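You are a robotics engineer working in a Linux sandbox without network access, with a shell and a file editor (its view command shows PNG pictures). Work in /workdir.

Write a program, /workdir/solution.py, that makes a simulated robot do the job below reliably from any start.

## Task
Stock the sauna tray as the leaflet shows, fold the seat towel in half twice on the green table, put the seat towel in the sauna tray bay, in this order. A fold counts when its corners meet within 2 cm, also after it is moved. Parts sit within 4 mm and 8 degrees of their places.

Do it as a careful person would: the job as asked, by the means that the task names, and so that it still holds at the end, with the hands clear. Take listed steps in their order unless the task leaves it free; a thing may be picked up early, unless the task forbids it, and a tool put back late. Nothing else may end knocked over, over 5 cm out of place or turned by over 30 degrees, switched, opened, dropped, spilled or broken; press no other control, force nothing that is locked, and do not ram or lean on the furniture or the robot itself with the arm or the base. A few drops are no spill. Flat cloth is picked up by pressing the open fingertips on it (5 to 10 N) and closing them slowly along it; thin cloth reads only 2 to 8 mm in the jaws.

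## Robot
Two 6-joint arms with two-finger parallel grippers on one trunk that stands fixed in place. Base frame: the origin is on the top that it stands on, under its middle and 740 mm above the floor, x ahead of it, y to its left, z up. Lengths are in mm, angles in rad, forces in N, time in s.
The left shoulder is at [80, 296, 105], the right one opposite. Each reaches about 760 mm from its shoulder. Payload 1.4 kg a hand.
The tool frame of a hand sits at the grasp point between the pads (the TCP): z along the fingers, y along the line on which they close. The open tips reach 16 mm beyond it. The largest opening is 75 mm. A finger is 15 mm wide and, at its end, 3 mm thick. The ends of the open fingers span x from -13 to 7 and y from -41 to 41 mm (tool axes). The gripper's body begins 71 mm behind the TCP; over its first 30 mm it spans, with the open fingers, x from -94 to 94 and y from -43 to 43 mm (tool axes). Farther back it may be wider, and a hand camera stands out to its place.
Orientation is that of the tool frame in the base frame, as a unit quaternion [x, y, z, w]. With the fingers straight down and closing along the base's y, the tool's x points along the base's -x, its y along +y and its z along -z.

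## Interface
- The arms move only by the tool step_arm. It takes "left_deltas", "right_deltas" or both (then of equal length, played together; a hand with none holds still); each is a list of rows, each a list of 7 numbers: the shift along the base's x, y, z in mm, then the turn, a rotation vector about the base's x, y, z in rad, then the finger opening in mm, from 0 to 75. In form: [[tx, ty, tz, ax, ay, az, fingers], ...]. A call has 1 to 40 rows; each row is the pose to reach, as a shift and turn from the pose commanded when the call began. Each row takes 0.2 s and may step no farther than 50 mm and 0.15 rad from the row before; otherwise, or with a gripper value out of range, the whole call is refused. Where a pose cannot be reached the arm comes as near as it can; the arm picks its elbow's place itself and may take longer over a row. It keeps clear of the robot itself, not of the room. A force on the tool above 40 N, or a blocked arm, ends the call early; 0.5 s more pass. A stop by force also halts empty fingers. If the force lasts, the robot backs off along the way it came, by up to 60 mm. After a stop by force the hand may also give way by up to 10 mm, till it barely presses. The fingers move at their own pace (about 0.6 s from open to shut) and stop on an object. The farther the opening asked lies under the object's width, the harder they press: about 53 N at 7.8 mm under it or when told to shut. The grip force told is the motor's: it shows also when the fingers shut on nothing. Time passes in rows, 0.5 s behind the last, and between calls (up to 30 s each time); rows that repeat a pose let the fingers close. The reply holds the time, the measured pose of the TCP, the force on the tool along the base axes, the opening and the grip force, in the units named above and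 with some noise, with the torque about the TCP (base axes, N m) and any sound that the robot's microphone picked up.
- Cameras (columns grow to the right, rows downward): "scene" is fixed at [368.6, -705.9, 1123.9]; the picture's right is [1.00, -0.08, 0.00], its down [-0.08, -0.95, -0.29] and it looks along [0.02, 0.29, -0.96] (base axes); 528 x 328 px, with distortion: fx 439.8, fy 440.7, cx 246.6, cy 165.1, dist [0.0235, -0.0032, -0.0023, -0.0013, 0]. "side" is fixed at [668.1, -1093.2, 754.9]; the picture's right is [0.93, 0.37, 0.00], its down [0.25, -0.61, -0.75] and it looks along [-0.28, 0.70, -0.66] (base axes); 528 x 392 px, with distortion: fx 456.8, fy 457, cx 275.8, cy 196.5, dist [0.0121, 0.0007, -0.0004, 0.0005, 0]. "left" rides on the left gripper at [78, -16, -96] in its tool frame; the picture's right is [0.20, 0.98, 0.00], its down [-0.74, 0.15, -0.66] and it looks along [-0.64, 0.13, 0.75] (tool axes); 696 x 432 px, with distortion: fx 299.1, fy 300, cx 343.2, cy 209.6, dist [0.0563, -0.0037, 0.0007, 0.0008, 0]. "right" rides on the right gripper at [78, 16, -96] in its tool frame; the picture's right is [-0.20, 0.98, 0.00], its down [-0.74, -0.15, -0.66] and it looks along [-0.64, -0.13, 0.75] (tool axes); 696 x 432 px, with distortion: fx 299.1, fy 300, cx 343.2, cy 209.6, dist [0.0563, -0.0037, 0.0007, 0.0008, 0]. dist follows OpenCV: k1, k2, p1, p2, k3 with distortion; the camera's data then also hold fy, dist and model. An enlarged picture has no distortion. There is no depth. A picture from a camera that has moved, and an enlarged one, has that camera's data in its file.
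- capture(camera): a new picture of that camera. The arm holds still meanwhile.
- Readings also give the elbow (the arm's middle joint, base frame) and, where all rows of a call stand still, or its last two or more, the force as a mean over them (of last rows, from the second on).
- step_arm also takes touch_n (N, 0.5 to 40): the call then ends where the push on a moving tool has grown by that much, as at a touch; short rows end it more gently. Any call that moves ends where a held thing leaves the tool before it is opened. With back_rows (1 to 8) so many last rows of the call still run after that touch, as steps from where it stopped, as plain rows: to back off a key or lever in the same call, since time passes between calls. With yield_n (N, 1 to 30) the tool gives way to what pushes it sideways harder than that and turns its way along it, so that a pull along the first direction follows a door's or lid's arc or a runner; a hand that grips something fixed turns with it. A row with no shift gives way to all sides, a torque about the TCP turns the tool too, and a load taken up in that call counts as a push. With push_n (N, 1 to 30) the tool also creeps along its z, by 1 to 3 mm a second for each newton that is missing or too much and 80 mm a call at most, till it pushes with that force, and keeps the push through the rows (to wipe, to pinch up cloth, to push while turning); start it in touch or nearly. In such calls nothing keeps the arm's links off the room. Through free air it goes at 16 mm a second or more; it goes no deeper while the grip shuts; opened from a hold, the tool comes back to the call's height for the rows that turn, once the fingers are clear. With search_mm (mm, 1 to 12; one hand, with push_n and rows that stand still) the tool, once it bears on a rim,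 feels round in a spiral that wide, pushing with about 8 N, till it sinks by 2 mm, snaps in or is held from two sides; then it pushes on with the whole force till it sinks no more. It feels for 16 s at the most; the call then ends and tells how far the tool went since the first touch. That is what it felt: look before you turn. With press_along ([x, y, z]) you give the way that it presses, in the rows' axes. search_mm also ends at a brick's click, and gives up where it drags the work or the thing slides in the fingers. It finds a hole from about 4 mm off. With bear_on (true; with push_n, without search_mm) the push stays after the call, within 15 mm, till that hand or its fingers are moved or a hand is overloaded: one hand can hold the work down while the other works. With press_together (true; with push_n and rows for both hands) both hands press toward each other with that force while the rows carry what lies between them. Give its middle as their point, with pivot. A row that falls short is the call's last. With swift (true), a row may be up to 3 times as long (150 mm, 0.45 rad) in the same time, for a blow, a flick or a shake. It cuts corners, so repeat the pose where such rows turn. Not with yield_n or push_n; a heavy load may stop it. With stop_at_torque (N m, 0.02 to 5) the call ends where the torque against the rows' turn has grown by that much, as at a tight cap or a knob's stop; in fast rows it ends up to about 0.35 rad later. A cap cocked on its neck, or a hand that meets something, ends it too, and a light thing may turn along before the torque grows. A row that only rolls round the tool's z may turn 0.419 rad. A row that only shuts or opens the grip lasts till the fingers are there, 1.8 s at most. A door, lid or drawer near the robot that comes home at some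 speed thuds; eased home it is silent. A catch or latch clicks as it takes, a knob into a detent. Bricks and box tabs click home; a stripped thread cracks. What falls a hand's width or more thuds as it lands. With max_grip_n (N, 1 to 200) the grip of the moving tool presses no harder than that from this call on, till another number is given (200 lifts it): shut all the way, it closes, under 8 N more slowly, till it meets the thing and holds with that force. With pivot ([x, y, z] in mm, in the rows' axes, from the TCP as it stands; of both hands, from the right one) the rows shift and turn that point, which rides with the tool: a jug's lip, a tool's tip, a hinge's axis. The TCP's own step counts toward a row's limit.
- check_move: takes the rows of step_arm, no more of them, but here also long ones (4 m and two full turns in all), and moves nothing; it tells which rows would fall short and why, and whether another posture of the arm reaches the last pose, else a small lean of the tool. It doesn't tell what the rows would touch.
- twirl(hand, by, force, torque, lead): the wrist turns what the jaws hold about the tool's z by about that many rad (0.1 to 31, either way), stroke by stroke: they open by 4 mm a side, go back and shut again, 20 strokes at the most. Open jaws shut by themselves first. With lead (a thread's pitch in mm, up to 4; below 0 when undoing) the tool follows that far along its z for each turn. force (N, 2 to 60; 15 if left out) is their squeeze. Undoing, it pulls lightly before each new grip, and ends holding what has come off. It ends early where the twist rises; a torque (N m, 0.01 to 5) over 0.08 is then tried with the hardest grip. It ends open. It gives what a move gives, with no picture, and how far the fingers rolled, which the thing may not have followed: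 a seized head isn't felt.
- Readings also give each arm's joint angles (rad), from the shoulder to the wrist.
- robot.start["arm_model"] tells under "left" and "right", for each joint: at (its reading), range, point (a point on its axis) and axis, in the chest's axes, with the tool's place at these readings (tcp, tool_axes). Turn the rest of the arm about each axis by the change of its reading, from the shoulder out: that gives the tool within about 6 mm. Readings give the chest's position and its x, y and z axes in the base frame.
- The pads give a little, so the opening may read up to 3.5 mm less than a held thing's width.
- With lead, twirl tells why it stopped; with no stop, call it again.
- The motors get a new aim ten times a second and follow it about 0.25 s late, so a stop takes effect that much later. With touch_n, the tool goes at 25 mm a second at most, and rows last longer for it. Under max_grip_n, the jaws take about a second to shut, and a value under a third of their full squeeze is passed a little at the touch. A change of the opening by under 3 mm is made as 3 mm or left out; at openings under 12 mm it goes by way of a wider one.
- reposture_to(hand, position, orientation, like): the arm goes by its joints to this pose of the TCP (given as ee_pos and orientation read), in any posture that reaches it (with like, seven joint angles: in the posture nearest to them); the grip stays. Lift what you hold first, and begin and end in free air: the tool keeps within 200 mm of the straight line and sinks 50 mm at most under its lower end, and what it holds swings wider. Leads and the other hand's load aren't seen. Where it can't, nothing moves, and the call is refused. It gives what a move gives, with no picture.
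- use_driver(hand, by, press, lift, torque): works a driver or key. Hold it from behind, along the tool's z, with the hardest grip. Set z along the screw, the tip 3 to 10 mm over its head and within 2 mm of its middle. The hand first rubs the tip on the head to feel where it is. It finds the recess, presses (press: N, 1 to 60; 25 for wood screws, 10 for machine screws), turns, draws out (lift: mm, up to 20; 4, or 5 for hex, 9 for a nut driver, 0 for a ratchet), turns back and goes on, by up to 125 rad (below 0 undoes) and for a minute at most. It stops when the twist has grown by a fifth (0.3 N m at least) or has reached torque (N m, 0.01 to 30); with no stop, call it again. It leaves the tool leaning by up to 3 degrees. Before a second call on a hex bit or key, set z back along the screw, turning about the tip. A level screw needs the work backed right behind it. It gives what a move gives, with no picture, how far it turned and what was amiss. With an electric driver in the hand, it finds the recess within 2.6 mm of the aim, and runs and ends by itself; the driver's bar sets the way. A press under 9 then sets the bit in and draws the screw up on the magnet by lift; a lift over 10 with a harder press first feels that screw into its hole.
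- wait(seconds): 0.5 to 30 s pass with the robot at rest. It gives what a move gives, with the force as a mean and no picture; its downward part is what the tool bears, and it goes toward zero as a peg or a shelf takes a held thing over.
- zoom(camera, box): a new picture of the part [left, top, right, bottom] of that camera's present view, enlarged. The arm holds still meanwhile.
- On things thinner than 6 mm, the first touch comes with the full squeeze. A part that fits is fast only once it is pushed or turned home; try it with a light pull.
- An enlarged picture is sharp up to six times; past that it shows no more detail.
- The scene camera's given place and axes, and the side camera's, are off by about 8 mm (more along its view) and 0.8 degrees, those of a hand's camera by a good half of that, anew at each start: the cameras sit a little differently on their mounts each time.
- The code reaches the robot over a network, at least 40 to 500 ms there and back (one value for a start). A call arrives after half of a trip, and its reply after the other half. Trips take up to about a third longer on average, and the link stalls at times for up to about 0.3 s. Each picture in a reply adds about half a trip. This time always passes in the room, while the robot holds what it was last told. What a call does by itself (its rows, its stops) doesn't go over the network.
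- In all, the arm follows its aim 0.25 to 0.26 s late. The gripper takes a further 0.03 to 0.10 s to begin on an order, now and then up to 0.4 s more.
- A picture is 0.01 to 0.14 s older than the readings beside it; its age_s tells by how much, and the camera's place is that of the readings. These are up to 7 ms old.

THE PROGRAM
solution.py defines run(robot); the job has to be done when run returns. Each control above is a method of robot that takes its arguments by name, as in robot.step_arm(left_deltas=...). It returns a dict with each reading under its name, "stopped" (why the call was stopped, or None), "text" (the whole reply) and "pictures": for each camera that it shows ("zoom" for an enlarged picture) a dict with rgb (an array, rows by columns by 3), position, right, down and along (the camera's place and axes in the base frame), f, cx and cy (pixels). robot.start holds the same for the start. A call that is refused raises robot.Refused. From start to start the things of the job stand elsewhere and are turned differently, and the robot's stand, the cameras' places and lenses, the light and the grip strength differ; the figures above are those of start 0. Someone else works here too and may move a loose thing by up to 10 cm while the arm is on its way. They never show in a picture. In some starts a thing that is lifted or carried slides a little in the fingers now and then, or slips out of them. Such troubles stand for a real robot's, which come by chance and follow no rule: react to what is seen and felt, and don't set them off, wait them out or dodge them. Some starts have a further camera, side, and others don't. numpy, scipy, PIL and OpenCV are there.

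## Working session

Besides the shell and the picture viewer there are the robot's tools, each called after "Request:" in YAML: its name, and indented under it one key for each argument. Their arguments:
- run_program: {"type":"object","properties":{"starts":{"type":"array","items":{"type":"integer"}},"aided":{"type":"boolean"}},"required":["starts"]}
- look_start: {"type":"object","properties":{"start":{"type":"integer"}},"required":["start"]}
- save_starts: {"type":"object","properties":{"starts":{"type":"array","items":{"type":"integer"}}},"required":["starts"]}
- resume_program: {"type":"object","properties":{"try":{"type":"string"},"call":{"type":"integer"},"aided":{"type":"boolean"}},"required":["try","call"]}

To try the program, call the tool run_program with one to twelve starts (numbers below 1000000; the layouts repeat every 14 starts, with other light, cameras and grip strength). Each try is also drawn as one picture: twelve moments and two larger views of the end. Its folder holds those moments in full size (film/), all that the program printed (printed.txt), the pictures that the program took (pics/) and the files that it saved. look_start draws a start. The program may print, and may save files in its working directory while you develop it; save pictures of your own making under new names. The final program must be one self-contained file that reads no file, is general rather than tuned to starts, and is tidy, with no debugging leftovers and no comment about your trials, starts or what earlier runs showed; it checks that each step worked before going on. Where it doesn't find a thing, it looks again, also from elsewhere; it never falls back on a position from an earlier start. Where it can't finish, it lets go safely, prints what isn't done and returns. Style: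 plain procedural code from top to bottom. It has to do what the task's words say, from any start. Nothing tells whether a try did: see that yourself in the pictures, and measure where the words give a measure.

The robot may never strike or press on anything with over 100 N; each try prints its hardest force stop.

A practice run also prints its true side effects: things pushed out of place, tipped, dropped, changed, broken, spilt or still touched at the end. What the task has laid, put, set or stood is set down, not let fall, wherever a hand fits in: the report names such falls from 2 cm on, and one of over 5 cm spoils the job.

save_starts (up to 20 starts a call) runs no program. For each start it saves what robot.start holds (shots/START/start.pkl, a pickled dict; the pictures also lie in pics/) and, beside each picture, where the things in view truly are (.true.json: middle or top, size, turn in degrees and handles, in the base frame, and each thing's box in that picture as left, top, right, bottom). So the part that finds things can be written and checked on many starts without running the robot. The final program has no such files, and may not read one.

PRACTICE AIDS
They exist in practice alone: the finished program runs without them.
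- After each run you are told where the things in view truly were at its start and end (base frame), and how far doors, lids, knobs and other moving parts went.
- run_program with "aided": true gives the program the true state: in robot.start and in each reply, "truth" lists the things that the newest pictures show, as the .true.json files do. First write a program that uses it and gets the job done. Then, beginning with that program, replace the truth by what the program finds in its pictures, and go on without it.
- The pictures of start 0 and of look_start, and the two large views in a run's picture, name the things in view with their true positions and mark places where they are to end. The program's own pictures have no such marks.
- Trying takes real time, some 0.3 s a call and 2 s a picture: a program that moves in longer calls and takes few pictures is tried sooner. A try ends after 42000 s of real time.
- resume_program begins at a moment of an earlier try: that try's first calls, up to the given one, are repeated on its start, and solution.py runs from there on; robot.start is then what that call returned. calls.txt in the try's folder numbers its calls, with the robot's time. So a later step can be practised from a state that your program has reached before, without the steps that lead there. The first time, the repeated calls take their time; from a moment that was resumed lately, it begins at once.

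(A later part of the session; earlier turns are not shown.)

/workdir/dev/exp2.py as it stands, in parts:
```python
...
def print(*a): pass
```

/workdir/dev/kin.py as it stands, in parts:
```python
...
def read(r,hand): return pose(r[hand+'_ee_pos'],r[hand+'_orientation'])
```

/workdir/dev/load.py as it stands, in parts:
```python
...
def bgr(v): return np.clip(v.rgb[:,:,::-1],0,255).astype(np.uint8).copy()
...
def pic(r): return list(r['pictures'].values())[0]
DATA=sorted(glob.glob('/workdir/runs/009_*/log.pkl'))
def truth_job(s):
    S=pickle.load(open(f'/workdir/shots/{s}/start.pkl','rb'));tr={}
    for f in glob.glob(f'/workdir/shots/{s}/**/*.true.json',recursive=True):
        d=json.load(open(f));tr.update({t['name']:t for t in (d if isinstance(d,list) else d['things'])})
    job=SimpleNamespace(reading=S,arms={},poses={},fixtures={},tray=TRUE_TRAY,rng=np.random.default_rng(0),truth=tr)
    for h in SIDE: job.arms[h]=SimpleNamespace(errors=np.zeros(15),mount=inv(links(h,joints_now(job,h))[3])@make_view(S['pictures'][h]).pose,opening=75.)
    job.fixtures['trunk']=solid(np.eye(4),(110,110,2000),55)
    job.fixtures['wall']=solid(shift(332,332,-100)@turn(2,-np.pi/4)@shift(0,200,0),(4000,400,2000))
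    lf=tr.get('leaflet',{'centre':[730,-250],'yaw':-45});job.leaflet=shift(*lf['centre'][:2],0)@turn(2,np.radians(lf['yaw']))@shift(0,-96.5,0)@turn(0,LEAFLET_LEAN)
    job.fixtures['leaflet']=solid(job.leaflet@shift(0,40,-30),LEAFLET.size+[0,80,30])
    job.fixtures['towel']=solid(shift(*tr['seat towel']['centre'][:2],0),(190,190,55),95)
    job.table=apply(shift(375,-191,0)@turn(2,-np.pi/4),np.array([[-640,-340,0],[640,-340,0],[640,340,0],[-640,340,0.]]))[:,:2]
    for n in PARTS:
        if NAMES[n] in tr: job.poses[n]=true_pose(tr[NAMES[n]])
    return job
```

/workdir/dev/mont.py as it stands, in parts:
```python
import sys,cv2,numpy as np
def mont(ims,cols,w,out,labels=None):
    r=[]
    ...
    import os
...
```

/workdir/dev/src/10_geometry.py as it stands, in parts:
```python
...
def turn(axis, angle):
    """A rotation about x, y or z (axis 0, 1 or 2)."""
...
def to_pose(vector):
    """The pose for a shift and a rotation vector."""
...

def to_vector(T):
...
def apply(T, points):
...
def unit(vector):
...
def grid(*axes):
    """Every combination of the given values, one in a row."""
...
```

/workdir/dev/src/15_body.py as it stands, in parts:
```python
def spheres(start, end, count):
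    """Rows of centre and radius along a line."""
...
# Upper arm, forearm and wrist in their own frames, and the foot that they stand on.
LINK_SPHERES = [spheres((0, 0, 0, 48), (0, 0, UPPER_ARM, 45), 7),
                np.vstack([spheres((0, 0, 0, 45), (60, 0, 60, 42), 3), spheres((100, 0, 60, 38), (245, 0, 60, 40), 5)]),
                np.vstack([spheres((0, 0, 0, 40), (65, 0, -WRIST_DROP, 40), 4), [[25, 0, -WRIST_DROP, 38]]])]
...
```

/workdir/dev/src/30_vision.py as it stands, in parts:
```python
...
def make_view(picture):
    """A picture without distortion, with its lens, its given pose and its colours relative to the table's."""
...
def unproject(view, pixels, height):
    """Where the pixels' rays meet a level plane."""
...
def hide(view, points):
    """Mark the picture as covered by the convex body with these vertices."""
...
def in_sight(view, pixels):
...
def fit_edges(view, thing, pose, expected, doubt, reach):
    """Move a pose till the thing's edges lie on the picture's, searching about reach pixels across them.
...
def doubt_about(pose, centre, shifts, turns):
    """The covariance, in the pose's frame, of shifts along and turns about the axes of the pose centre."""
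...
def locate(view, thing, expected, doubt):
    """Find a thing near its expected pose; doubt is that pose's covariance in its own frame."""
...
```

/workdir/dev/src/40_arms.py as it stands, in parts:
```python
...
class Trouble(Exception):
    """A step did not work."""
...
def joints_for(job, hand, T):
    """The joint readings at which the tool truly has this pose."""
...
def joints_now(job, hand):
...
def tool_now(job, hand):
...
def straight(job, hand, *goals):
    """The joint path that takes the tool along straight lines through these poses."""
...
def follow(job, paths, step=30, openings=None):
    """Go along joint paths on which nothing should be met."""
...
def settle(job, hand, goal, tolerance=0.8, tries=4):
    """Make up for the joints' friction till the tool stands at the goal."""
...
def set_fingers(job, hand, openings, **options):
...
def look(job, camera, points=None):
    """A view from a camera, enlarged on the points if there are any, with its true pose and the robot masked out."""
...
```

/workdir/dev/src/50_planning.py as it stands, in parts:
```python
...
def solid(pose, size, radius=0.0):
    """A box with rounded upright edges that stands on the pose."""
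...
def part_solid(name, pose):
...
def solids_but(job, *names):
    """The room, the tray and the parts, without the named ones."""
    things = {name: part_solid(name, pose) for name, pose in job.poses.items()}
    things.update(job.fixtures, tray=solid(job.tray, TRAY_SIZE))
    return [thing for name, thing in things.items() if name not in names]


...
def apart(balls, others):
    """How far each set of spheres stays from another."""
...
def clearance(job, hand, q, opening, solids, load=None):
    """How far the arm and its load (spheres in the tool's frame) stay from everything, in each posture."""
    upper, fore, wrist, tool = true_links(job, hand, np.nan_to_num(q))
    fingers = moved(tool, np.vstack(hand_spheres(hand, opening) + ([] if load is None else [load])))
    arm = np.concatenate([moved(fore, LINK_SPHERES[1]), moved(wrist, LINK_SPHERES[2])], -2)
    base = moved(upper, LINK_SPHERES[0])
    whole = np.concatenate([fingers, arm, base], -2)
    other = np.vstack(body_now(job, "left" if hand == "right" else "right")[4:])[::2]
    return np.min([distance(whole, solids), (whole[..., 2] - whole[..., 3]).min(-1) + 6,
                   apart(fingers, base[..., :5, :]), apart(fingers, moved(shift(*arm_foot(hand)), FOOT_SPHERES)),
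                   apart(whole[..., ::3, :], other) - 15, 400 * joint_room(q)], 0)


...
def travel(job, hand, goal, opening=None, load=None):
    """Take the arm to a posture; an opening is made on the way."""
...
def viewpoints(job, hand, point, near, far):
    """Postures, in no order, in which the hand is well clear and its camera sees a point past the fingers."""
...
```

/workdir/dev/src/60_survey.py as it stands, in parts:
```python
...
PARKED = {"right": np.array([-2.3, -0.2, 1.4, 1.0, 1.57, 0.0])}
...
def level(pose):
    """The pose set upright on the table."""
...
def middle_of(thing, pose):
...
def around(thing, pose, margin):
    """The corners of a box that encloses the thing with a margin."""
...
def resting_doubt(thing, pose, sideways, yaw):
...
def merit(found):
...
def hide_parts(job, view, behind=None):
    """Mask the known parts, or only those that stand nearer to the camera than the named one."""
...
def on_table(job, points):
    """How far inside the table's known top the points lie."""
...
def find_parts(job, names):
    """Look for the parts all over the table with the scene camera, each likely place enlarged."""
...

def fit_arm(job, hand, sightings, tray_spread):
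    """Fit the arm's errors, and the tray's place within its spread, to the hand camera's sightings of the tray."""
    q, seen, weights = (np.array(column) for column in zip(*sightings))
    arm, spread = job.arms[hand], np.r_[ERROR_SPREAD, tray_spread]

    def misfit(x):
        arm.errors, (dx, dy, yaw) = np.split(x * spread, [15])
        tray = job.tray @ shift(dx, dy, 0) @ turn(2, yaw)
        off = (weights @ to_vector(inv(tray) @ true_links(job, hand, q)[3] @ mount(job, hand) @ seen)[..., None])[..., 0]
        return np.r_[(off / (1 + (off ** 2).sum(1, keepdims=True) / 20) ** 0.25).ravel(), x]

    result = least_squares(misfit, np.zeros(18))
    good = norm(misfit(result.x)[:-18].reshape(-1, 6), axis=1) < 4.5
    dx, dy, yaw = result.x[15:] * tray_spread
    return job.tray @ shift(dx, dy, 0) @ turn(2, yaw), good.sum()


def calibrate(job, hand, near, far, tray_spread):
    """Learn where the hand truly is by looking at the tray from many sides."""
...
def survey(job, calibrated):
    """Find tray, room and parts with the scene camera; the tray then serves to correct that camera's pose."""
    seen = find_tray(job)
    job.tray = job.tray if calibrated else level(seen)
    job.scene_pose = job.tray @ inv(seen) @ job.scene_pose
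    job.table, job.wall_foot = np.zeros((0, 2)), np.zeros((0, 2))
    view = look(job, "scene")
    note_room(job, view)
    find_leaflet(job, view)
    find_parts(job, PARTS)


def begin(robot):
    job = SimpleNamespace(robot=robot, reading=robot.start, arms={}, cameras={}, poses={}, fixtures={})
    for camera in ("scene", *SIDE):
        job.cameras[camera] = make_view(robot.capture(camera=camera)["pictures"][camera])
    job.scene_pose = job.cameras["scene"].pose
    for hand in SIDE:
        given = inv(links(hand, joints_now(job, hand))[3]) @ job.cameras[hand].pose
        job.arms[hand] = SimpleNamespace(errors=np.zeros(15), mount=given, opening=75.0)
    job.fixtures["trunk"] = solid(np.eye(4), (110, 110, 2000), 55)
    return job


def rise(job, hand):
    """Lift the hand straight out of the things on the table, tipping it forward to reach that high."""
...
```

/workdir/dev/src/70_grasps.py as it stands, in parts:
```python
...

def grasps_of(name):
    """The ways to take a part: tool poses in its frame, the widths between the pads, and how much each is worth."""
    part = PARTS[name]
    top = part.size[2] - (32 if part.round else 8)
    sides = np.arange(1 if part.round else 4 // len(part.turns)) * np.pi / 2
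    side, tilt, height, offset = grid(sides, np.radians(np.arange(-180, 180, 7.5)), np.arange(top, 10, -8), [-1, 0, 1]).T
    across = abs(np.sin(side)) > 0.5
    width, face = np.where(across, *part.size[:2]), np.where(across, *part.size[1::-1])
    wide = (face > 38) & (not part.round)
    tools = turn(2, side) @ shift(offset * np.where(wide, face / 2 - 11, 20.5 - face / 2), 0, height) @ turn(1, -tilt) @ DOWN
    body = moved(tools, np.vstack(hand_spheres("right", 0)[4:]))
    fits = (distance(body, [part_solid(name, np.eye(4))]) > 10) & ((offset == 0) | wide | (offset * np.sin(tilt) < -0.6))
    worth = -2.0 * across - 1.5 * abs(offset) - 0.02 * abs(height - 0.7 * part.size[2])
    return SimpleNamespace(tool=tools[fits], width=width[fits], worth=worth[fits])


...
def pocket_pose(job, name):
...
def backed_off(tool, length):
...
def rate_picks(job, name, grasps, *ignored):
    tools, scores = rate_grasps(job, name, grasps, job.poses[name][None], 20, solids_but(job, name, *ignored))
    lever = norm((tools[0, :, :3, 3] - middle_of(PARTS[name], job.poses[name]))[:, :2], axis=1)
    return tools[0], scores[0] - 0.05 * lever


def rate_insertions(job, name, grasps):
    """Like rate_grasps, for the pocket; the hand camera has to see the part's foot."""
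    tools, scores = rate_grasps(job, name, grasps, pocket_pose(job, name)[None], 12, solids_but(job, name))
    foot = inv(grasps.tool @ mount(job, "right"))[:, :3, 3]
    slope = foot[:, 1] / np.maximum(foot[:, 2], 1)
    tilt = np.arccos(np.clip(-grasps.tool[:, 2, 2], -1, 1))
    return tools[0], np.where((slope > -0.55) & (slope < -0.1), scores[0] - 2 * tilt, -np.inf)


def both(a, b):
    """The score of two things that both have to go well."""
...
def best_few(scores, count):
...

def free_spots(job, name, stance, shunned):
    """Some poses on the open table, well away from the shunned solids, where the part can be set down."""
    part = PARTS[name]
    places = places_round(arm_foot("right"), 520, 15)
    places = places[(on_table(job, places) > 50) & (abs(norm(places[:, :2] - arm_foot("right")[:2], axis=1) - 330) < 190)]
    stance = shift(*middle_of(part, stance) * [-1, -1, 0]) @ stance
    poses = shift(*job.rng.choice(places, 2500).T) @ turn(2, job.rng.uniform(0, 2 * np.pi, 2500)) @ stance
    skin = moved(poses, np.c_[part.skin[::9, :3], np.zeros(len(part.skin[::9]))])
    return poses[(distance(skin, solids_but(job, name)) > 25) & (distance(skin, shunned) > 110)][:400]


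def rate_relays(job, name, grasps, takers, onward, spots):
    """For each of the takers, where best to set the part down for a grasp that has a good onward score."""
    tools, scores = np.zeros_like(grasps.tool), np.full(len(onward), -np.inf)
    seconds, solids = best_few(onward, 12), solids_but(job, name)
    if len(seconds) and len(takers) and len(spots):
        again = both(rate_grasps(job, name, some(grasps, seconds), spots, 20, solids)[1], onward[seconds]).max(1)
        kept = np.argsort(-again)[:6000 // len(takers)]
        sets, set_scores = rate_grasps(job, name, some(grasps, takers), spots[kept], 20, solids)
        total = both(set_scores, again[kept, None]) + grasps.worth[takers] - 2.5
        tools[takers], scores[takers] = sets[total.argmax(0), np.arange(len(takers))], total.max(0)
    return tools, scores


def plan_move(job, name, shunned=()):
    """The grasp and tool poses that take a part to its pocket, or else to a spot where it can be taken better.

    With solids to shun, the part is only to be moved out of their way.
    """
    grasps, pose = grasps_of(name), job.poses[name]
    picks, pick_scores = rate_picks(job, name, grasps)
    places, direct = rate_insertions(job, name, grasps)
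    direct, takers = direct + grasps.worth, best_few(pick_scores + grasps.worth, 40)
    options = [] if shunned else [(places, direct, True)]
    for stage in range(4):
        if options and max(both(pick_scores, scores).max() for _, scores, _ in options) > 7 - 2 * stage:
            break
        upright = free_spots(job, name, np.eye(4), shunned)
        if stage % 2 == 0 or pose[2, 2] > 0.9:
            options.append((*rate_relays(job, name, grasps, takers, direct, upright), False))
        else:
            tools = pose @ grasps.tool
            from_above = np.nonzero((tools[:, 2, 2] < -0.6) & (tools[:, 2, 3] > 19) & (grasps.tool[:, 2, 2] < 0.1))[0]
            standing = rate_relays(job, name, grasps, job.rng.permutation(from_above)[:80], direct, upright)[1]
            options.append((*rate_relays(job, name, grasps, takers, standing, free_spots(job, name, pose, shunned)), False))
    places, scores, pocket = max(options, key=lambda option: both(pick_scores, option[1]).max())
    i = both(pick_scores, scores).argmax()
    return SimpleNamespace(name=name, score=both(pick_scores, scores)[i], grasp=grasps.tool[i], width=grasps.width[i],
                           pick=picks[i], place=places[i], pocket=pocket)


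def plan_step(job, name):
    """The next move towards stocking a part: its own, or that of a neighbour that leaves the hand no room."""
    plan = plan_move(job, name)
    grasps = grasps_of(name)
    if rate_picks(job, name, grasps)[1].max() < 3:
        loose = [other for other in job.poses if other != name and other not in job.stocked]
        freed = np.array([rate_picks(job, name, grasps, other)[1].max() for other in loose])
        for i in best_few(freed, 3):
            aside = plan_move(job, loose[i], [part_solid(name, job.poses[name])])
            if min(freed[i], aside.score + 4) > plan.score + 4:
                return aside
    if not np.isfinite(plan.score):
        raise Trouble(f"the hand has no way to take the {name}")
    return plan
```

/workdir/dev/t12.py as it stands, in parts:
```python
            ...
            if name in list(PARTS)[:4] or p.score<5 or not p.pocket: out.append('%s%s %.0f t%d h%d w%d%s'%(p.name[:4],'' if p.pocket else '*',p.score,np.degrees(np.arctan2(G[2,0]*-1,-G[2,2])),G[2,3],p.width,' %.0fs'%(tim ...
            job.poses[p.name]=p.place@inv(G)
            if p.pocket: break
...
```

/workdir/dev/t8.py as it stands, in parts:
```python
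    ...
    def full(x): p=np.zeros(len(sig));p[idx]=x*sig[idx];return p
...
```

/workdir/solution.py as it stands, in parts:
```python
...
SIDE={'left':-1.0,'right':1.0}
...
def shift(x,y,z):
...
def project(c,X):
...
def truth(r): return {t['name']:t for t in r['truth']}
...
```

View /workdir/start0/pics/000_side.png

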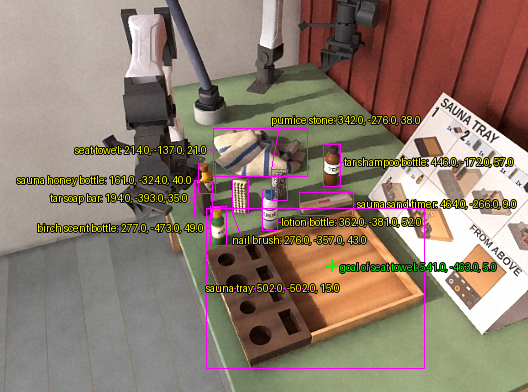

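```bash
cd /workdir && python - <<'EOF'
import re
p='dev/src/15_body.py';s=open(p).read()
s=s.replace("LINK_SPHERES = [spheres((0, 0, 0, 48), (0, 0, UPPER_ARM, 45), 7),","LINK_SPHERES = [np.c_[grid([0], [-14, 14], np.linspace(0, UPPER_ARM, 8)), np.full(16, 33)],")
open(p,'w').write(s)
p='dev/src/50_planning.py';s=open(p).read()
s=s.replace("apart(fingers, base[..., :5, :]),","apart(fingers, base[..., LINK_SPHERES[0][:, 2] < 180, :]) - 8,")
open(p,'w').write(s)
p='dev/src/70_grasps.py';s=open(p).read()
s=s.replace("np.radians(np.arange(-180, 180, 7.5))","np.radians(np.arange(-180, 180, 6))")
s=s.replace("job.poses[name][None], 20, solids_but","job.poses[name][None], PICK_PLAY, solids_but")
s=s.replace("pocket_pose(job, name)[None], 12, solids_but(job, name))","pocket_pose(job, name)[None], RELEASE_PLAY, solids_but(job, name, *ignored))")
s=s.replace("def rate_insertions(job, name, grasps):","def rate_insertions(job, name, grasps, *ignored):")
s=s.replace("spots, 20, solids)","spots, PICK_PLAY, solids)").replace("spots[kept], 20, solids)","spots[kept], PICK_PLAY, solids)")
s=s.replace("def grasps_of(name):","PICK_PLAY, RELEASE_PLAY = 16, 12\n\n\ndef grasps_of(name):")
s=s.replace("total = both(set_scores, again[kept, None]) + grasps.worth[takers] - 2.5","total = both(set_scores + grasps.worth[takers], again[kept, None]) - 1")
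s=s.replace("""        if options and max(both(pick_scores, scores).max() for _, scores, _ in options) > 7 - 2 * stage:""","""        if options and max(both(pick_scores, scores).max() for _, scores, _ in options) > min(6, direct.max() - 2) - 2 * stage:""")
a=s.index("def plan_step(")
s=s[:a]+'''def plan_step(job, name):
    """The next move towards stocking a part: its own, or that of a neighbour that leaves the arm no room."""
    grasps = grasps_of(name)
    loose = [other for other in job.poses if other != name and other not in job.stocked]
    for rate, least in ((rate_insertions, 0), (rate_picks, 2)):
        now = rate(job, name, grasps)[1].max()
        if now < least:
            freed = np.array([rate(job, name, grasps, other)[1].max() for other in loose])
            for i in best_few(freed, 3):
                if freed[i] > now + 3:
                    aside = plan_move(job, loose[i], [part_solid(other, job.poses[other]) for other in (name, loose[i])])
                    if aside.score > now:
                        return aside
    plan = plan_move(job, name)
    if not np.isfinite(plan.score):
        raise Trouble(f"the hand has no way to take the {name}")
    return plan
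'''
open(p,'w').write(s)
EOF
(time python dev/t12.py 0 1 2 3 4 5 6) > tmp/a.txt 2>&1 & (time python dev/t12.py 7 8 9 10 11 12 13) > tmp/b.txt 2>&1; wait; cat tmp/a.txt tmp/b.txt
```

```text
0 pumi 15 t0 h59 w20 | nail 15 t12 h69 w24 | soap* 11 t-5 h62 w24 3s | soap 10 t30 h62 w24 | sand* 7 t90 h90 w30 4s | sand* 9 t66 h66 w30 | sand 14 t18 h82 w18
1 pumi 14 t24 h67 w20 | nail 6 t18 h69 w34 | soap 9 t30 h62 w24 | sand* 4 t138 h74 w30 3s | sand* 9 t54 h66 w30 | sand 14 t18 h82 w18
2 pumi 15 t0 h59 w20 | nail 8 t-17 h77 w34 | soap 6 t30 h62 w24 | sand* 4 t132 h58 w30 4s | sand* 9 t54 h66 w30 | sand 13 t24 h74 w18
3 pumi 15 t0 h59 w20 | nail 15 t6 h61 w24 | soap* 11 t0 h46 w24 3s | soap 10 t30 h62 w24 | sand* 7 t90 h90 w30 4s | sand* 9 t60 h66 w30 | sand 14 t18 h82 w18 | hone* 6 t-11 h32 w41 26s
4 pumi 15 t0 h59 w20 | nail 15 t6 h61 w24 | soap 9 t30 h62 w24 | sand* 6 t90 h42 w30 3s | sand* 9 t54 h66 w30 | sand 14 t18 h82 w18
5 pumi 15 t0 h59 w20 | nail 14 t30 h77 w24 | soap 8 t30 h62 w24 | sand* 4 t90 h66 w30 3s | sand* 10 t60 h66 w30 | sand 14 t18 h82 w18
6 birc* 15 t0 h66 w29 31s | pumi 7 t-23 h59 w42 | nail 9 t12 h77 w24 | soap 9 t30 h62 w24 | sand* 7 t90 h90 w30 | sand* 9 t66 h66 w30 | sand 14 t18 h82 w18

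real	2m40.517s
user	2m40.540s
sys	0m16.773s
7 pumi 12 t12 h67 w42 | nail 12 t12 h77 w24 | soap 9 t30 h62 w24 | sand* 8 t84 h106 w30 | sand 13 t18 h82 w18
8 pumi 11 t-11 h59 w42 | nail 8 t-17 h77 w34 | soap* 10 t0 h54 w50 2s | soap 10 t30 h62 w24 | sand* 7 t90 h82 w30 4s | sand* 9 t66 h66 w30 | sand 14 t18 h82 w18
9 pumi 15 t6 h67 w20 | nail* 13 t36 h77 w34 3s | nail 15 t6 h61 w24 | soap* 9 t-17 h54 w50 2s | soap 10 t30 h62 w24 | sand* 6 t90 h98 w30 4s | sand* 10 t54 h66 w30 | sand 14 t18 h82 w18
10 pumi 11 t0 h59 w20 | nail 14 t12 h77 w24 | soap* 10 t-5 h62 w24 3s | soap 10 t30 h62 w24 | sand* 7 t90 h90 w30 4s | sand* 9 t60 h66 w30 | sand 14 t18 h82 w18
11 pumi 12 t6 h67 w42 | nail 15 t6 h61 w24 | soap 9 t30 h62 w24 | sand* 8 t72 h82 w30 | sand 12 t18 h82 w18
12 pumi* 12 t-35 h27 w20 3s | pumi 16 t0 h59 w20 | nail 7 t30 h53 w24 | soap 9 t30 h62 w24 | sand* 7 t90 h122 w30 | sand 14 t36 h74 w18 | hone 5 t-5 h48 w41
13 pumi 15 t0 h59 w20 | nail* 13 t0 h61 w34 3s | nail 15 t6 h61 w24 | soap 8 t30 h62 w24 | sand* 6 t90 h90 w30 4s | sand* 8 t54 h66 w30 | sand 14 t18 h82 w18

real	1m58.479s
user	1m56.299s
sys	0m2.693s
```

```bash
cd /workdir && cat > dev/t16.py <<'EOF'
exec(open('dev/load.py').read())
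ims=[]
fig=np.full((600,600,3),255,np.uint8)
for f in DATA:
    L=pickle.load(open(f,'rb'))
    print(type(L), list(L)[:12] if isinstance(L,dict) else len(L))
    v=make_view(pic(L['towel'])); ims.append(bgr(v))
    c=v.colour
    ims.append(np.uint8(np.clip(np.dstack([128+200*c[...,1],128+100*c[...,2],128+300*c[...,0]]),0,255)))
    for p in [(264,164),(240,150),(290,180)]: print(c[p[1],p[0]],end=' ')
mont(ims,4,400,'tmp/m.png')
EOF
python dev/t16.py
```

```text
<class 'dict'> ['start', 'scene', 'tiles', 'tray', 'insert', 'towel', 'tar shampoo bottle', 'lotion bottle', 'birch scent bottle', 'sauna honey bottle', 'tar soap bar', 'sauna sand timer']
[ 0.07  0.43 -0.19] [0.2  0.16 0.14] [0.2  0.16 0.21] <class 'dict'> ['start', 'scene', 'tiles', 'tray', 'insert', 'towel', 'tar shampoo bottle', 'lotion bottle', 'birch scent bottle', 'sauna honey bottle', 'tar soap bar', 'sauna sand timer']
[ 0.45 -0.   -1.26] [0.21 0.09 0.35] [ 0.17  0.29 -0.46] <class 'dict'> ['start', 'scene', 'tiles', 'tray', 'insert', 'towel', 'tar shampoo bottle', 'lotion bottle', 'birch scent bottle', 'sauna honey bottle', 'tar soap bar', 'sauna sand timer']
[0.2  0.1  0.52] [0.25 0.09 0.04] [0.22 0.12 0.61] <class 'dict'> ['start', 'scene', 'tiles', 'tray', 'insert', 'towel', 'tar shampoo bottle', 'lotion bottle', 'birch scent bottle', 'sauna honey bottle', 'tar soap bar', 'sauna sand timer']
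[0.2  0.11 0.48] [0.23 0.08 0.25] [-0.06  0.58 -0.55] <class 'dict'> ['start', 'scene', 'tiles', 'tray', 'insert', 'towel', 'tar shampoo bottle', 'lotion bottle', 'birch scent bottle', 'sauna honey bottle', 'tar soap bar', 'sauna sand timer']
[ 0.15  0.23 -0.03] [0.2  0.12 0.51] [0.2  0.13 0.55] <class 'dict'> ['start', 'scene', 'tiles', 'tray', 'insert', 'towel', 'tar shampoo bottle', 'lotion bottle', 'birch scent bottle', 'sauna honey bottle', 'tar soap bar', 'sauna sand timer']
[0.18 0.11 0.5 ] [0.23 0.07 0.19] [0.14 0.23 0.23] 
```

View /workdir/tmp/m.png

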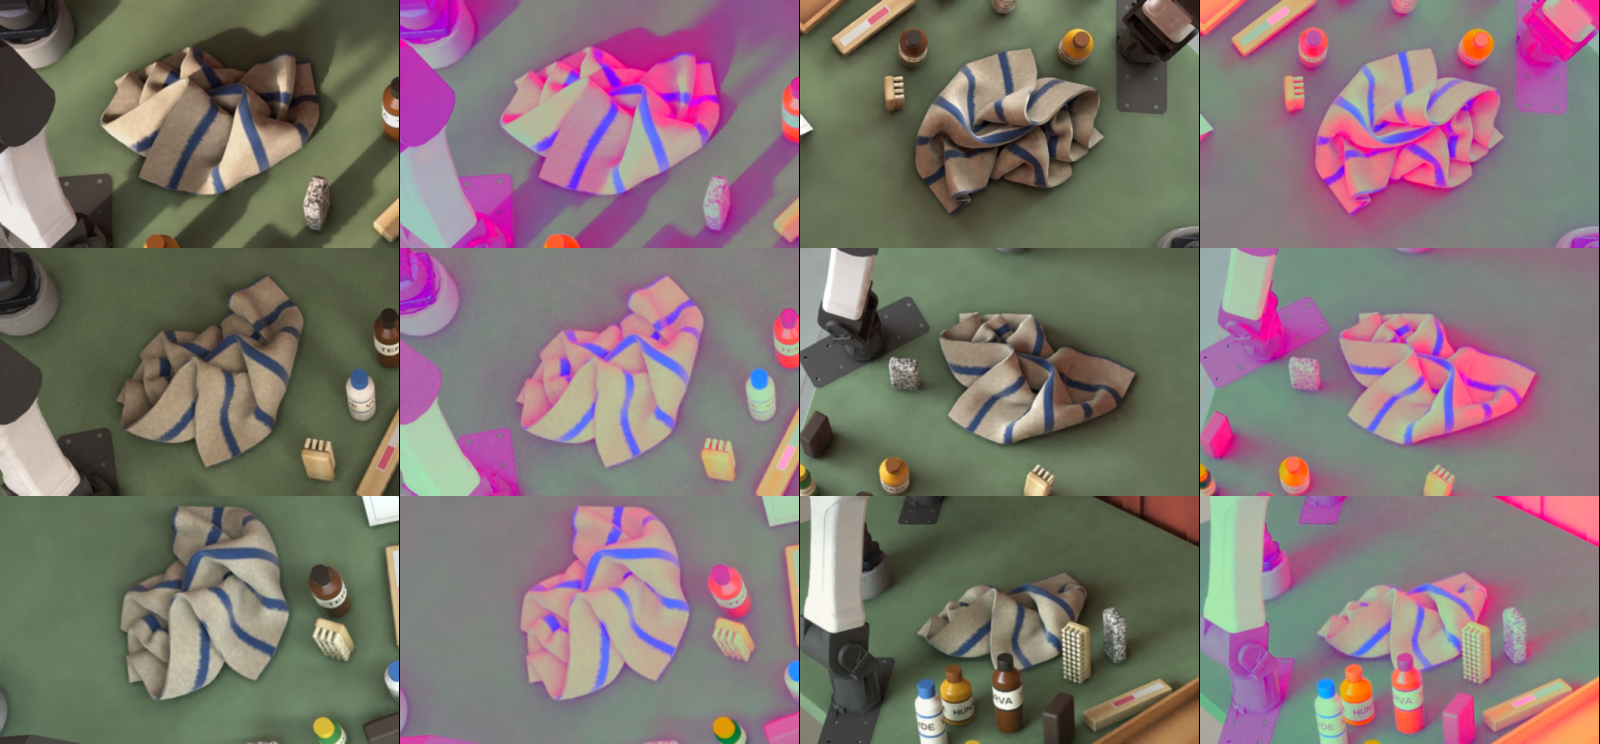

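```bash
cd /workdir && python - <<'EOF'
p='dev/src/60_survey.py';s=open(p).read()
s=s.replace('''def fit_arm(job''','''def towel_mask(job, view):
    """The pixels of the towel: the patch of beige and blue on the table that has the most blue in it."""
    view = hide_parts(job, view)
    hide(view, around(TRAY, job.tray, 3))
    hide(view, around(LEAFLET, job.leaflet, 12))
    red, blue, light = cv2.split(view.colour)
    ground = unproject(view, np.dstack(np.meshgrid(*map(np.arange, view.size)))[::4, ::4], 0)
    inside = cv2.resize(np.float32(on_table(job, ground)), view.hidden.shape[::-1]) > 0
    cloth = (red + blue > 0.17 - 0.15 * np.minimum(light, 0)) & (light > -0.85) & inside & (view.hidden == 0)
    size = 2 * int(1.5 * view.scale) + 3
    count, labels = cv2.connectedComponents(cv2.morphologyEx(np.uint8(cloth), cv2.MORPH_OPEN, np.ones((size, size))))
    stripes = np.bincount(labels[(labels > 0) & (blue - red > 0.3)], minlength=count)
    if stripes.max() < 300 * view.scale ** 2:
        raise Trouble("the towel is not to be seen")
    outlines = cv2.findContours(np.uint8(labels == stripes.argmax()), cv2.RETR_EXTERNAL, cv2.CHAIN_APPROX_NONE)[0]
    return cv2.fillPoly(np.zeros_like(view.hidden), outlines, 1)


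def note_towel(job, view):
    """Note the heap of the towel as a thing to keep clear of."""
    points = unproject(view, np.argwhere(towel_mask(job, view))[:, ::-1], 20)
    (x, y), size, degrees = cv2.minAreaRect(np.float32(points[:, :2]))
    job.towel = solid(shift(x, y, 0) @ turn(2, np.radians(degrees)), (size[0] - 15, size[1] - 15, 50), min(size) / 2 - 8)


def fit_arm(job''')
s=s.replace('''    find_parts(job, PARTS)
''','''    find_parts(job, [name for name in PARTS if name not in job.stocked])
    note_towel(job, view)
''')
s=s.replace("poses={}, fixtures={})","poses={}, fixtures={},\n                          stocked=[], towel=None, rng=np.random.default_rng(0))")
open(p,'w').write(s)
p='dev/src/50_planning.py';s=open(p).read()
s=s.replace('''    things.update(job.fixtures, tray=solid(job.tray, TRAY_SIZE))
    return [thing for name, thing in things.items() if name not in names]''','''    things.update(job.fixtures, tray=solid(job.tray, TRAY_SIZE), towel=job.towel)
    return [thing for name, thing in things.items() if thing and name not in names]''')
s=s.replace('"""The room, the tray and the parts, without the named ones."""','"""The room, the tray, the towel and the parts, without the named ones."""')
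open(p,'w').write(s)
p='dev/load.py';s=open(p).read()
s=s.replace("job.fixtures['towel']=solid","job.stocked=[];job.towel=solid")
s=s.replace("{'centre':[730,-250],'yaw':-45}","{'centre':[730,-230],'yaw':-45}")
open(p,'w').write(s)

p='dev/src/70_grasps.py';s=open(p).read()
a=s.index("def plan_move(");b=s.index("def plan_step(")
s=s[:a]+'''def plan_move(job, name, shunned=(), held=None):
    """The grasp and tool poses that take a part to its pocket, or else to a spot where it can be taken better.

    With solids to shun, the part is only to be moved out of their way. With held, the grasp is already made.
    """
    grasps = grasps_of(name)
    if held is None:
        pose = job.poses[name]
        picks, pick_scores = rate_picks(job, name, grasps)
    else:
        pose = tool_now(job, "right") @ held
        grasps.tool[0], grasps.width[0], grasps.worth[0] = inv(held), round(gap(job, "right")) + 2, 0
        picks, pick_scores = pose @ grasps.tool, np.where(np.arange(len(grasps.tool)), -np.inf, 10)
    places, direct = rate_insertions(job, name, grasps)
    direct, takers = direct + grasps.worth, best_few(pick_scores + grasps.worth, 40)
    options = [] if shunned else [(places, direct, True)]
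    for stage in range(4):
        if options and max(both(pick_scores, scores).max() for _, scores, _ in options) > min(6, direct.max() - 2) - 2 * stage:
            break
        upright = free_spots(job, name, np.eye(4), shunned)
        if stage % 2 == 0 or pose[2, 2] > 0.9:
            options.append((*rate_relays(job, name, grasps, takers, direct, upright), False))
        else:
            lying = flattened(name, pose)
            tools = lying @ grasps.tool
            from_above = np.nonzero((tools[:, 2, 2] < -0.6) & (tools[:, 2, 3] > 19) & (grasps.tool[:, 2, 2] < 0.1))[0]
            standing = rate_relays(job, name, grasps, job.rng.permutation(from_above)[:80], direct, upright)[1]
            options.append((*rate_relays(job, name, grasps, takers, standing, free_spots(job, name, lying, shunned)), False))
    places, scores, pocket = max(options, key=lambda option: both(pick_scores, option[1]).max())
    i = both(pick_scores, scores).argmax()
    return SimpleNamespace(name=name, score=both(pick_scores, scores)[i], grasp=grasps.tool[i], width=grasps.width[i],
                           pick=picks[i], rest=places[i] @ inv(grasps.tool[i]), pocket=pocket)


'''+s[b:]
s=s.replace('''def free_spots(''','''def flattened(name, pose):
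    """The nearest pose in which the part rests squarely on the table."""
    part = PARTS[name]
    axis = abs(pose[2, :3]).argmax()
    up = np.eye(3)[axis] * np.sign(pose[2, axis]) if axis == 2 or not part.round else unit(pose[2, :3] * [1, 1, 0])
    rest = to_pose(np.r_[0, 0, 0, Rotation.align_vectors([0, 0, 1], pose[:3, :3] @ up)[0].as_rotvec()]) @ pose
    rest[:3, 3] += [*middle_of(part, pose)[:2], part.size[axis] / 2] - middle_of(part, rest)
    return rest


def free_spots(''')
open(p,'w').write(s)
p='dev/t12.py';s=open(p).read()
s=s.replace("p.place@inv(G)","p.rest")
open(p,'w').write(s)
EOF
cat > dev/src/80_stocking.py <<'EOF'


# ---------------------------------------------------------------- stocking the tray

GRIP_FORCE = 30


def share_in_sight(view, thing, pose):
    return in_sight(view, project(view, apply(pose, thing.skin[:, :3]))).mean()


def sight(job, view, name, sideways=4, yaw=0.1):
    """A loose part's pose in a view, or None if it is not where it was."""
    part, pose = PARTS[name], job.poses[name]
    found = locate(hide_parts(job, view, name), part, pose, resting_doubt(part, pose, sideways, yaw) + doubt_about(pose, view.pose, 1, 0.003))
    return found.pose if merit(found) > 0.8 else None


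def park(job, hand):
    travel(job, hand, PARKED[hand])


def look_over(job, name):
    """Check the loose parts from above the named one, and look anew for those that are not in their places."""
    if name in job.poses:
        postures = viewpoints(job, "right", middle_of(PARTS[name], job.poses[name]), 230, 300)
        travel(job, "right", postures[(abs(postures - joints_now(job, "right")) + 2 * abs(postures[:, 4:] - [np.pi / 2, 0]).sum(1, keepdims=True) / 6).sum(1).argmin()])
        view = look(job, "right")
        for other in [other for other in job.poses if other not in job.stocked]:
            if share_in_sight(hide_parts(job, view, other), PARTS[other], job.poses[other]) > 0.7 and sight(job, view, other) is None:
                del job.poses[other]
    missing = [other for other in PARTS if other not in job.poses]
    if missing:
        park(job, "right")
        find_parts(job, missing)
    if name not in job.poses:
        raise Trouble(f"the {name} is not to be seen")


def holds(job, width):
    return width - 6 < gap(job, "right") < width + 3


def see_held(job, view, name, held):
    """The pose of the held part in the tool's frame."""
    tool = tool_now(job, "right")
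    pose = tool @ held
    found = locate(view, PARTS[name], pose, doubt_about(pose, tool, (2.5, 1.2, 2.5), (0.012, 0.04, 0.012)))
    if merit(found) < 1.0:
        found = max(found, locate(view, PARTS[name], pose, doubt_about(pose, tool, (8, 1.2, 8), (0.012, 0.25, 0.012))), key=merit)
    if merit(found) < 0.6:
        raise Trouble(f"the {name} is not to be seen in the hand")
    return inv(tool) @ found.pose


def take(job, plan):
    """Grasp a part and lift it. Gives its pose in the tool's frame."""
    name, opening = plan.name, min(plan.width + PICK_PLAY, 75)
    grasp = inv(job.poses[name]) @ plan.pick
    travel(job, "right", joints_for(job, "right", backed_off(plan.pick, 55)), opening)
    pose = sight(job, look(job, "right"), name)
    if pose is None or norm(around(PARTS[name], pose, 0) - around(PARTS[name], job.poses[name], 0), axis=1).max() > 14:
        del job.poses[name]
        raise Trouble(f"the {name} is no longer where it was")
    job.poses[name] = pose
    follow(job, {"right": straight(job, "right", backed_off(pose @ grasp, 40))}, 15)
    follow(job, {"right": straight(job, "right", pose @ grasp)}, 10)
    settle(job, "right", pose @ grasp, 1.5, 2)
    set_fingers(job, "right", [0] * 3, max_grip_n=GRIP_FORCE)
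    del job.poses[name]
    if not holds(job, plan.width):
        let_go(job, opening)
        raise Trouble(f"the fingers missed the {name}")
    held = inv(tool_now(job, "right")) @ pose
    held = shift(0, -middle_of(PARTS[name], held)[1], 0) @ held
    follow(job, {"right": straight(job, "right", shift(0, 0, 38) @ tool_now(job, "right"))}, 12)
    return see_held(job, look(job, "right"), name, held)


def let_go(job, opening):
    """Open the fingers and draw them back."""
    set_fingers(job, "right", [min(opening, 75)] * 2)
    follow(job, {"right": straight(job, "right", backed_off(tool_now(job, "right"), 55))}, 12)


def carry(job, name, held, goal, width):
    """Bring the held part to a pose. Gives its pose in the tool's frame, seen anew, and the view of it."""
    part = PARTS[name]
    points = apply(held, np.vstack([part.skin[::7, :3], part.pieces[0][::19]]))
    travel(job, "right", joints_for(job, "right", goal @ inv(held)), load=np.c_[points, np.full(len(points), 2)])
    if not holds(job, width):
        raise Trouble(f"the {name} slipped out of the fingers")
    view = look(job, "right")
    return see_held(job, view, name, held), view


def set_down(job, plan, held):
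    """Put the held part on the table."""
    held, _ = carry(job, plan.name, held, shift(0, 0, 38) @ plan.rest, plan.width)
    for height, step in ((8, 10), (-2, 3)):
        follow(job, {"right": straight(job, "right", shift(0, 0, height) @ plan.rest @ inv(held))}, step)
    job.poses[plan.name] = flattened(plan.name, tool_now(job, "right") @ held)
    let_go(job, plan.width + PICK_PLAY)


def move_tray(job, tray):
    job.tray, change = level(tray), level(tray) @ inv(job.tray)
    job.poses.update({name: change @ job.poses[name] for name in job.stocked})


def see_tray(job, view, name=None, pose=None):
    """The tray's pose in a close view that the named part, at this pose, may partly cover."""
    view = hide_parts(job, view)
    for piece in PARTS[name].pieces if name else []:
        hide(view, apply(pose, piece))
    doubt = doubt_about(job.tray, view.pose, 1.5, 0.005) + resting_doubt(TRAY, job.tray, 1.5, 0.008)
    tray, _, share = fit_edges(view, TRAY, job.tray, job.tray, doubt, 5)
    if share < 0.45:
        raise Trouble("the tray is no longer where it was")
    return tray


def insert(job, plan, held):
    """Line the held part up over its pocket by sight, then feel it home."""
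    name, seat, depth = plan.name, inv(job.tray) @ plan.rest, TRAY_SIZE[2] - TRAY_FLOOR
    held, view = carry(job, name, held, job.tray @ shift(0, 0, 38) @ seat, plan.width)
    for attempt in range(4):
        for _ in range(3):
            pose = tool_now(job, "right") @ held
            tray = see_tray(job, view, name, pose)
            goal = tray @ shift(0, 0, depth + 5) @ seat
            error = to_vector(inv(goal) @ pose)
            if norm(error[:2]) < 0.8 and abs(error[2]) < 3 and norm(error[3:]) < 0.025:
                break
            settle(job, "right", goal @ inv(held), 0.7, 3)
            view = look(job, "right")
            held = see_held(job, view, name, held)
        move_tray(job, tray)
        down = -tray[:3, 2]
        set_fingers(job, "right", [0] * 3, push_n=6, search_mm=4, press_along=down.tolist())
        if (inv(tray @ seat) @ tool_now(job, "right") @ held)[2, 3] < 6:
            job.poses[name] = job.tray @ seat
            job.stocked.append(name)
            let_go(job, plan.width + RELEASE_PLAY)
            return
        follow(job, {"right": straight(job, "right", goal @ inv(held))}, 8)
        view = look(job, "right")
        held = see_held(job, view, name, held)
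    raise Trouble(f"the {name} does not go into its pocket")


def stock(job, name):
    for _ in range(6):
        look_over(job, name)
        plan = plan_step(job, name)
        held = take(job, plan)
        (insert if plan.pocket else set_down)(job, plan, held)
        if name in job.stocked:
            return
EOF
cat > dev/src/99_run.py <<'EOF'


# ---------------------------------------------------------------- the job

def prepare(job):
    """Clear the scene camera's view, find everything, and learn the right arm's errors."""
    if tool_now(job, "right")[1, 3] > -450:
        rise(job, "right")
    follow(job, {"right": np.array([joints_now(job, "right"), PARKED["right"]])})
    survey(job, False)
    calibrate(job, "right", 280, 420, (15, 15, 0.015))
    park(job, "right")
    survey(job, True)


def run(robot):
    job = begin(robot)
    prepare(job)
    for name in PARTS:
        stock(job, name)
EOF
cat > dev/hooks.py <<'EOF'


# ================= dev hooks
import pickle as _pk, time as _tm, traceback as _tb, functools as _ft
_NAMES={'pumice stone':'pumice stone','nail brush':'nail brush','soap':'tar soap bar','sand timer':'sauna sand timer','tar bottle':'tar shampoo bottle','birch bottle':'birch scent bottle','honey bottle':'sauna honey bottle','lotion bottle':'lotion bottle'}
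_D=SimpleNamespace(calls=[],events=[],truth={},fresh={},job=None,t=0,lines=[],states={})
def _f(x,n=1): return ' '.join(('%%.%df'%n)%v for v in np.ravel(x))
def _log(*a):
    s='%d t%.0f '%(len(_D.calls),_D.t)+' '.join(map(str,a)); _D.lines.append(s)
class _Robot:
    def __init__(s,robot): s.robot=robot; s.start=robot.start; s.Refused=robot.Refused
    def __getattr__(s,name):
        def call(**kw):
            r=getattr(s.robot,name)(**kw)
            keep={k:v for k,v in r.items() if k!='pictures'}
            keep['pictures']={c:{k:v for k,v in p.items() if k!='rgb'} for c,p in (r.get('pictures') or {}).items()}
            _D.calls.append((name,kw,keep)); _D.t=r.get('t',_D.t)
            if r.get('truth') is not None and r.get('pictures'):
                _D.fresh={t['name']:t for t in r['truth']}; _D.truth.update(_D.fresh)
            if name=='step_arm':
                opts={k:v for k,v in kw.items() if 'deltas' not in k and k!='press_along'}
                for h in SIDE:
                    if h+'_deltas' in kw:
                        _log('  step',h[0],len(kw[h+'_deltas']),'d',_f(kw[h+'_deltas'][-1][:3]),'at',_f(r[h+'_ee_pos'],0),'F',_f(r[h+'_force'],0),'gap',r[h+'_finger_gap'],r[h+'_grasp_force'],opts or '',r['stopped'] or '')
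            return r
        return call
def _name(thing): return 'tray' if thing is TRAY else 'leaflet' if thing is LEAFLET else [n for n,p in PARTS.items() if p is thing][0]
def _wrap(name,after=None,before=None):
    f=globals()[name]
    def g(*a,**k):
        if before: before(*a,**k)
        r=f(*a,**k)
        if after: after(r,*a,**k)
        return r
    globals()[name]=g
def _after_look(v,job,camera,points=None): v.call=len(_D.calls); v.camera=camera; _D.events.append(('look',v.call,camera,v.pose.copy(),v.scale,np.packbits(v.hidden)))
def _after_locate(r,view,thing,expected,doubt):
    n=_name(thing); t=_D.fresh.get(_NAMES.get(n,'sauna tray' if n=='tray' else '')); err=''
    if t: err='err '+_f(middle_of(thing,r.pose)-t['centre'])
    d=to_vector(inv(expected)@r.pose)
    _D.events.append(('locate',view.call,n,expected,doubt,r,np.packbits(view.hidden),view.floor))
    _log('  locate',view.call,view.camera,n,'col %.2f share %.2f'%(r.colour,r.share),'moved',_f(d[:3]),'|',_f(np.degrees(d[3:])),err)
_wrap('look',_after_look); _wrap('locate',_after_locate)
def _after_fit(r,job,hand,s,spread): _log(' fit',hand,r[1],len(s),_f(np.degrees(job.arms[hand].errors[:6])),'|',_f(job.arms[hand].errors[6:12]),'tray',_f(r[0][:2,3]))
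_wrap('fit_arm',_after_fit)
def _after_plan(p,job,name):
    G=p.grasp; _log('PLAN',p.name,'pocket' if p.pocket else 'relay','%.0f t%d h%d w%d'%(p.score,np.degrees(np.arctan2(-G[2,0],-G[2,2])),G[2,3],p.width))
_wrap('plan_step',_after_plan)
def _after_tray(r,job,view,name=None,pose=None):
    _D.events.append(('tray',view.call,r))
    if name: _log(' tray',_f((r-job.tray)[:3,3]),'foot',_f((inv(r@shift(*PARTS[name].pocket,30))@pose)[:3,3]),'tilt',_f(np.degrees(to_vector(inv(r)@pose)[3:])))
_wrap('see_tray',_after_tray)
def _snap(label):
    def f(job,*a,**k):
        _log(label.upper(),*[x for x in a if isinstance(x,str)])
        _D.states[len(_D.calls),label]=_pk.dumps({k:v for k,v in vars(job).items() if k not in('robot','cameras','reading')})
    return f
for _n in ('survey','calibrate','stock','look_over','take','set_down','insert','let_go','find_parts'): _wrap(_n,before=_snap(_n))
_wrap('begin',lambda job,robot: setattr(_D,'job',job))
_run=run
def run(robot):
    t0=_tm.process_time()
    try: _run(_Robot(robot))
    except Exception:
        _log('CRASH',_tb.format_exc()); print(_tb.format_exc()[-400:])
    _log('END cpu %.0f'%(_tm.process_time()-t0),_D.job.stocked); print(_D.lines[-1])
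    open('log.txt','w').write('\n'.join(_D.lines)+'\n')
    _pk.dump({'start':{k:v for k,v in robot.start.items() if k!='pictures'},'calls':_D.calls,'events':_D.events,'states':_D.states},open('rec.pkl','wb'))
EOF
cat > dev/build.sh <<'EOF'
#!/bin/sh
# build.sh [extra files]: sources + hooks -> solution.py
cd /workdir; cat dev/src/*.py "$@" dev/hooks.py > solution.py; python -c "import ast;ast.parse(open('solution.py').read())"
EOF
chmod +x dev/build.sh; dev/build.sh; python - <<'EOF'
exec(open('/workdir/dev/load.py').read())
for s in range(14):
    job=truth_job(s);job.scene_pose=None
    v=make_view(job.reading['pictures']['scene'])
    try: note_towel(job,v);print(s,inv(job.towel.inverse)[:2,3],job.towel.half*2,job.truth['seat towel']['centre'])
    except Trouble as e: print(s,e)
EOF
```

```text
0 [ 229.05 -126.63] [235.66 182.66  50.  ] [214.0, -137.0, 21.0]
1 [ 242.37 -163.43] [258.57 181.72  50.  ] [233.0, -166.0, 21.0]
2 [ 229.09 -111.45] [245.69 190.04  50.  ] [217.0, -139.0, 21.0]
3 [ 270.88 -140.33] [232.42 182.1   50.  ] [253.0, -141.0, 22.0]
4 the towel is not to be seen
5 [ 274.39 -136.22] [237.16 183.61  50.  ] [266.0, -129.0, 20.0]
6 [ 160.21 -197.94] [857.8  401.94  50.  ] [230.0, -108.0, 20.0]
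7 [ 292.99 -173.54] [260.87 173.29  50.  ] [279.0, -169.0, 21.0]
8 [220.39  57.5 ] [487.62 595.2   50.  ] [223.0, -124.0, 20.0]
9 [ 248.55 -195.16] [475.31 347.11  50.  ] [283.0, -120.0, 21.0]
10 [272.51 -87.52] [254.32 183.11  50.  ] [230.0, -118.0, 22.0]
11 [ 274.15 -134.87] [236.64 188.4   50.  ] [276.0, -142.0, 21.0]
12 [ 218.19 -186.71] [156.78 220.84  50.  ] [240.0, -164.0, 21.0]
13 [ 265.84 -159.25] [258.34 180.86  50.  ] [232.0, -166.0, 21.0]
```

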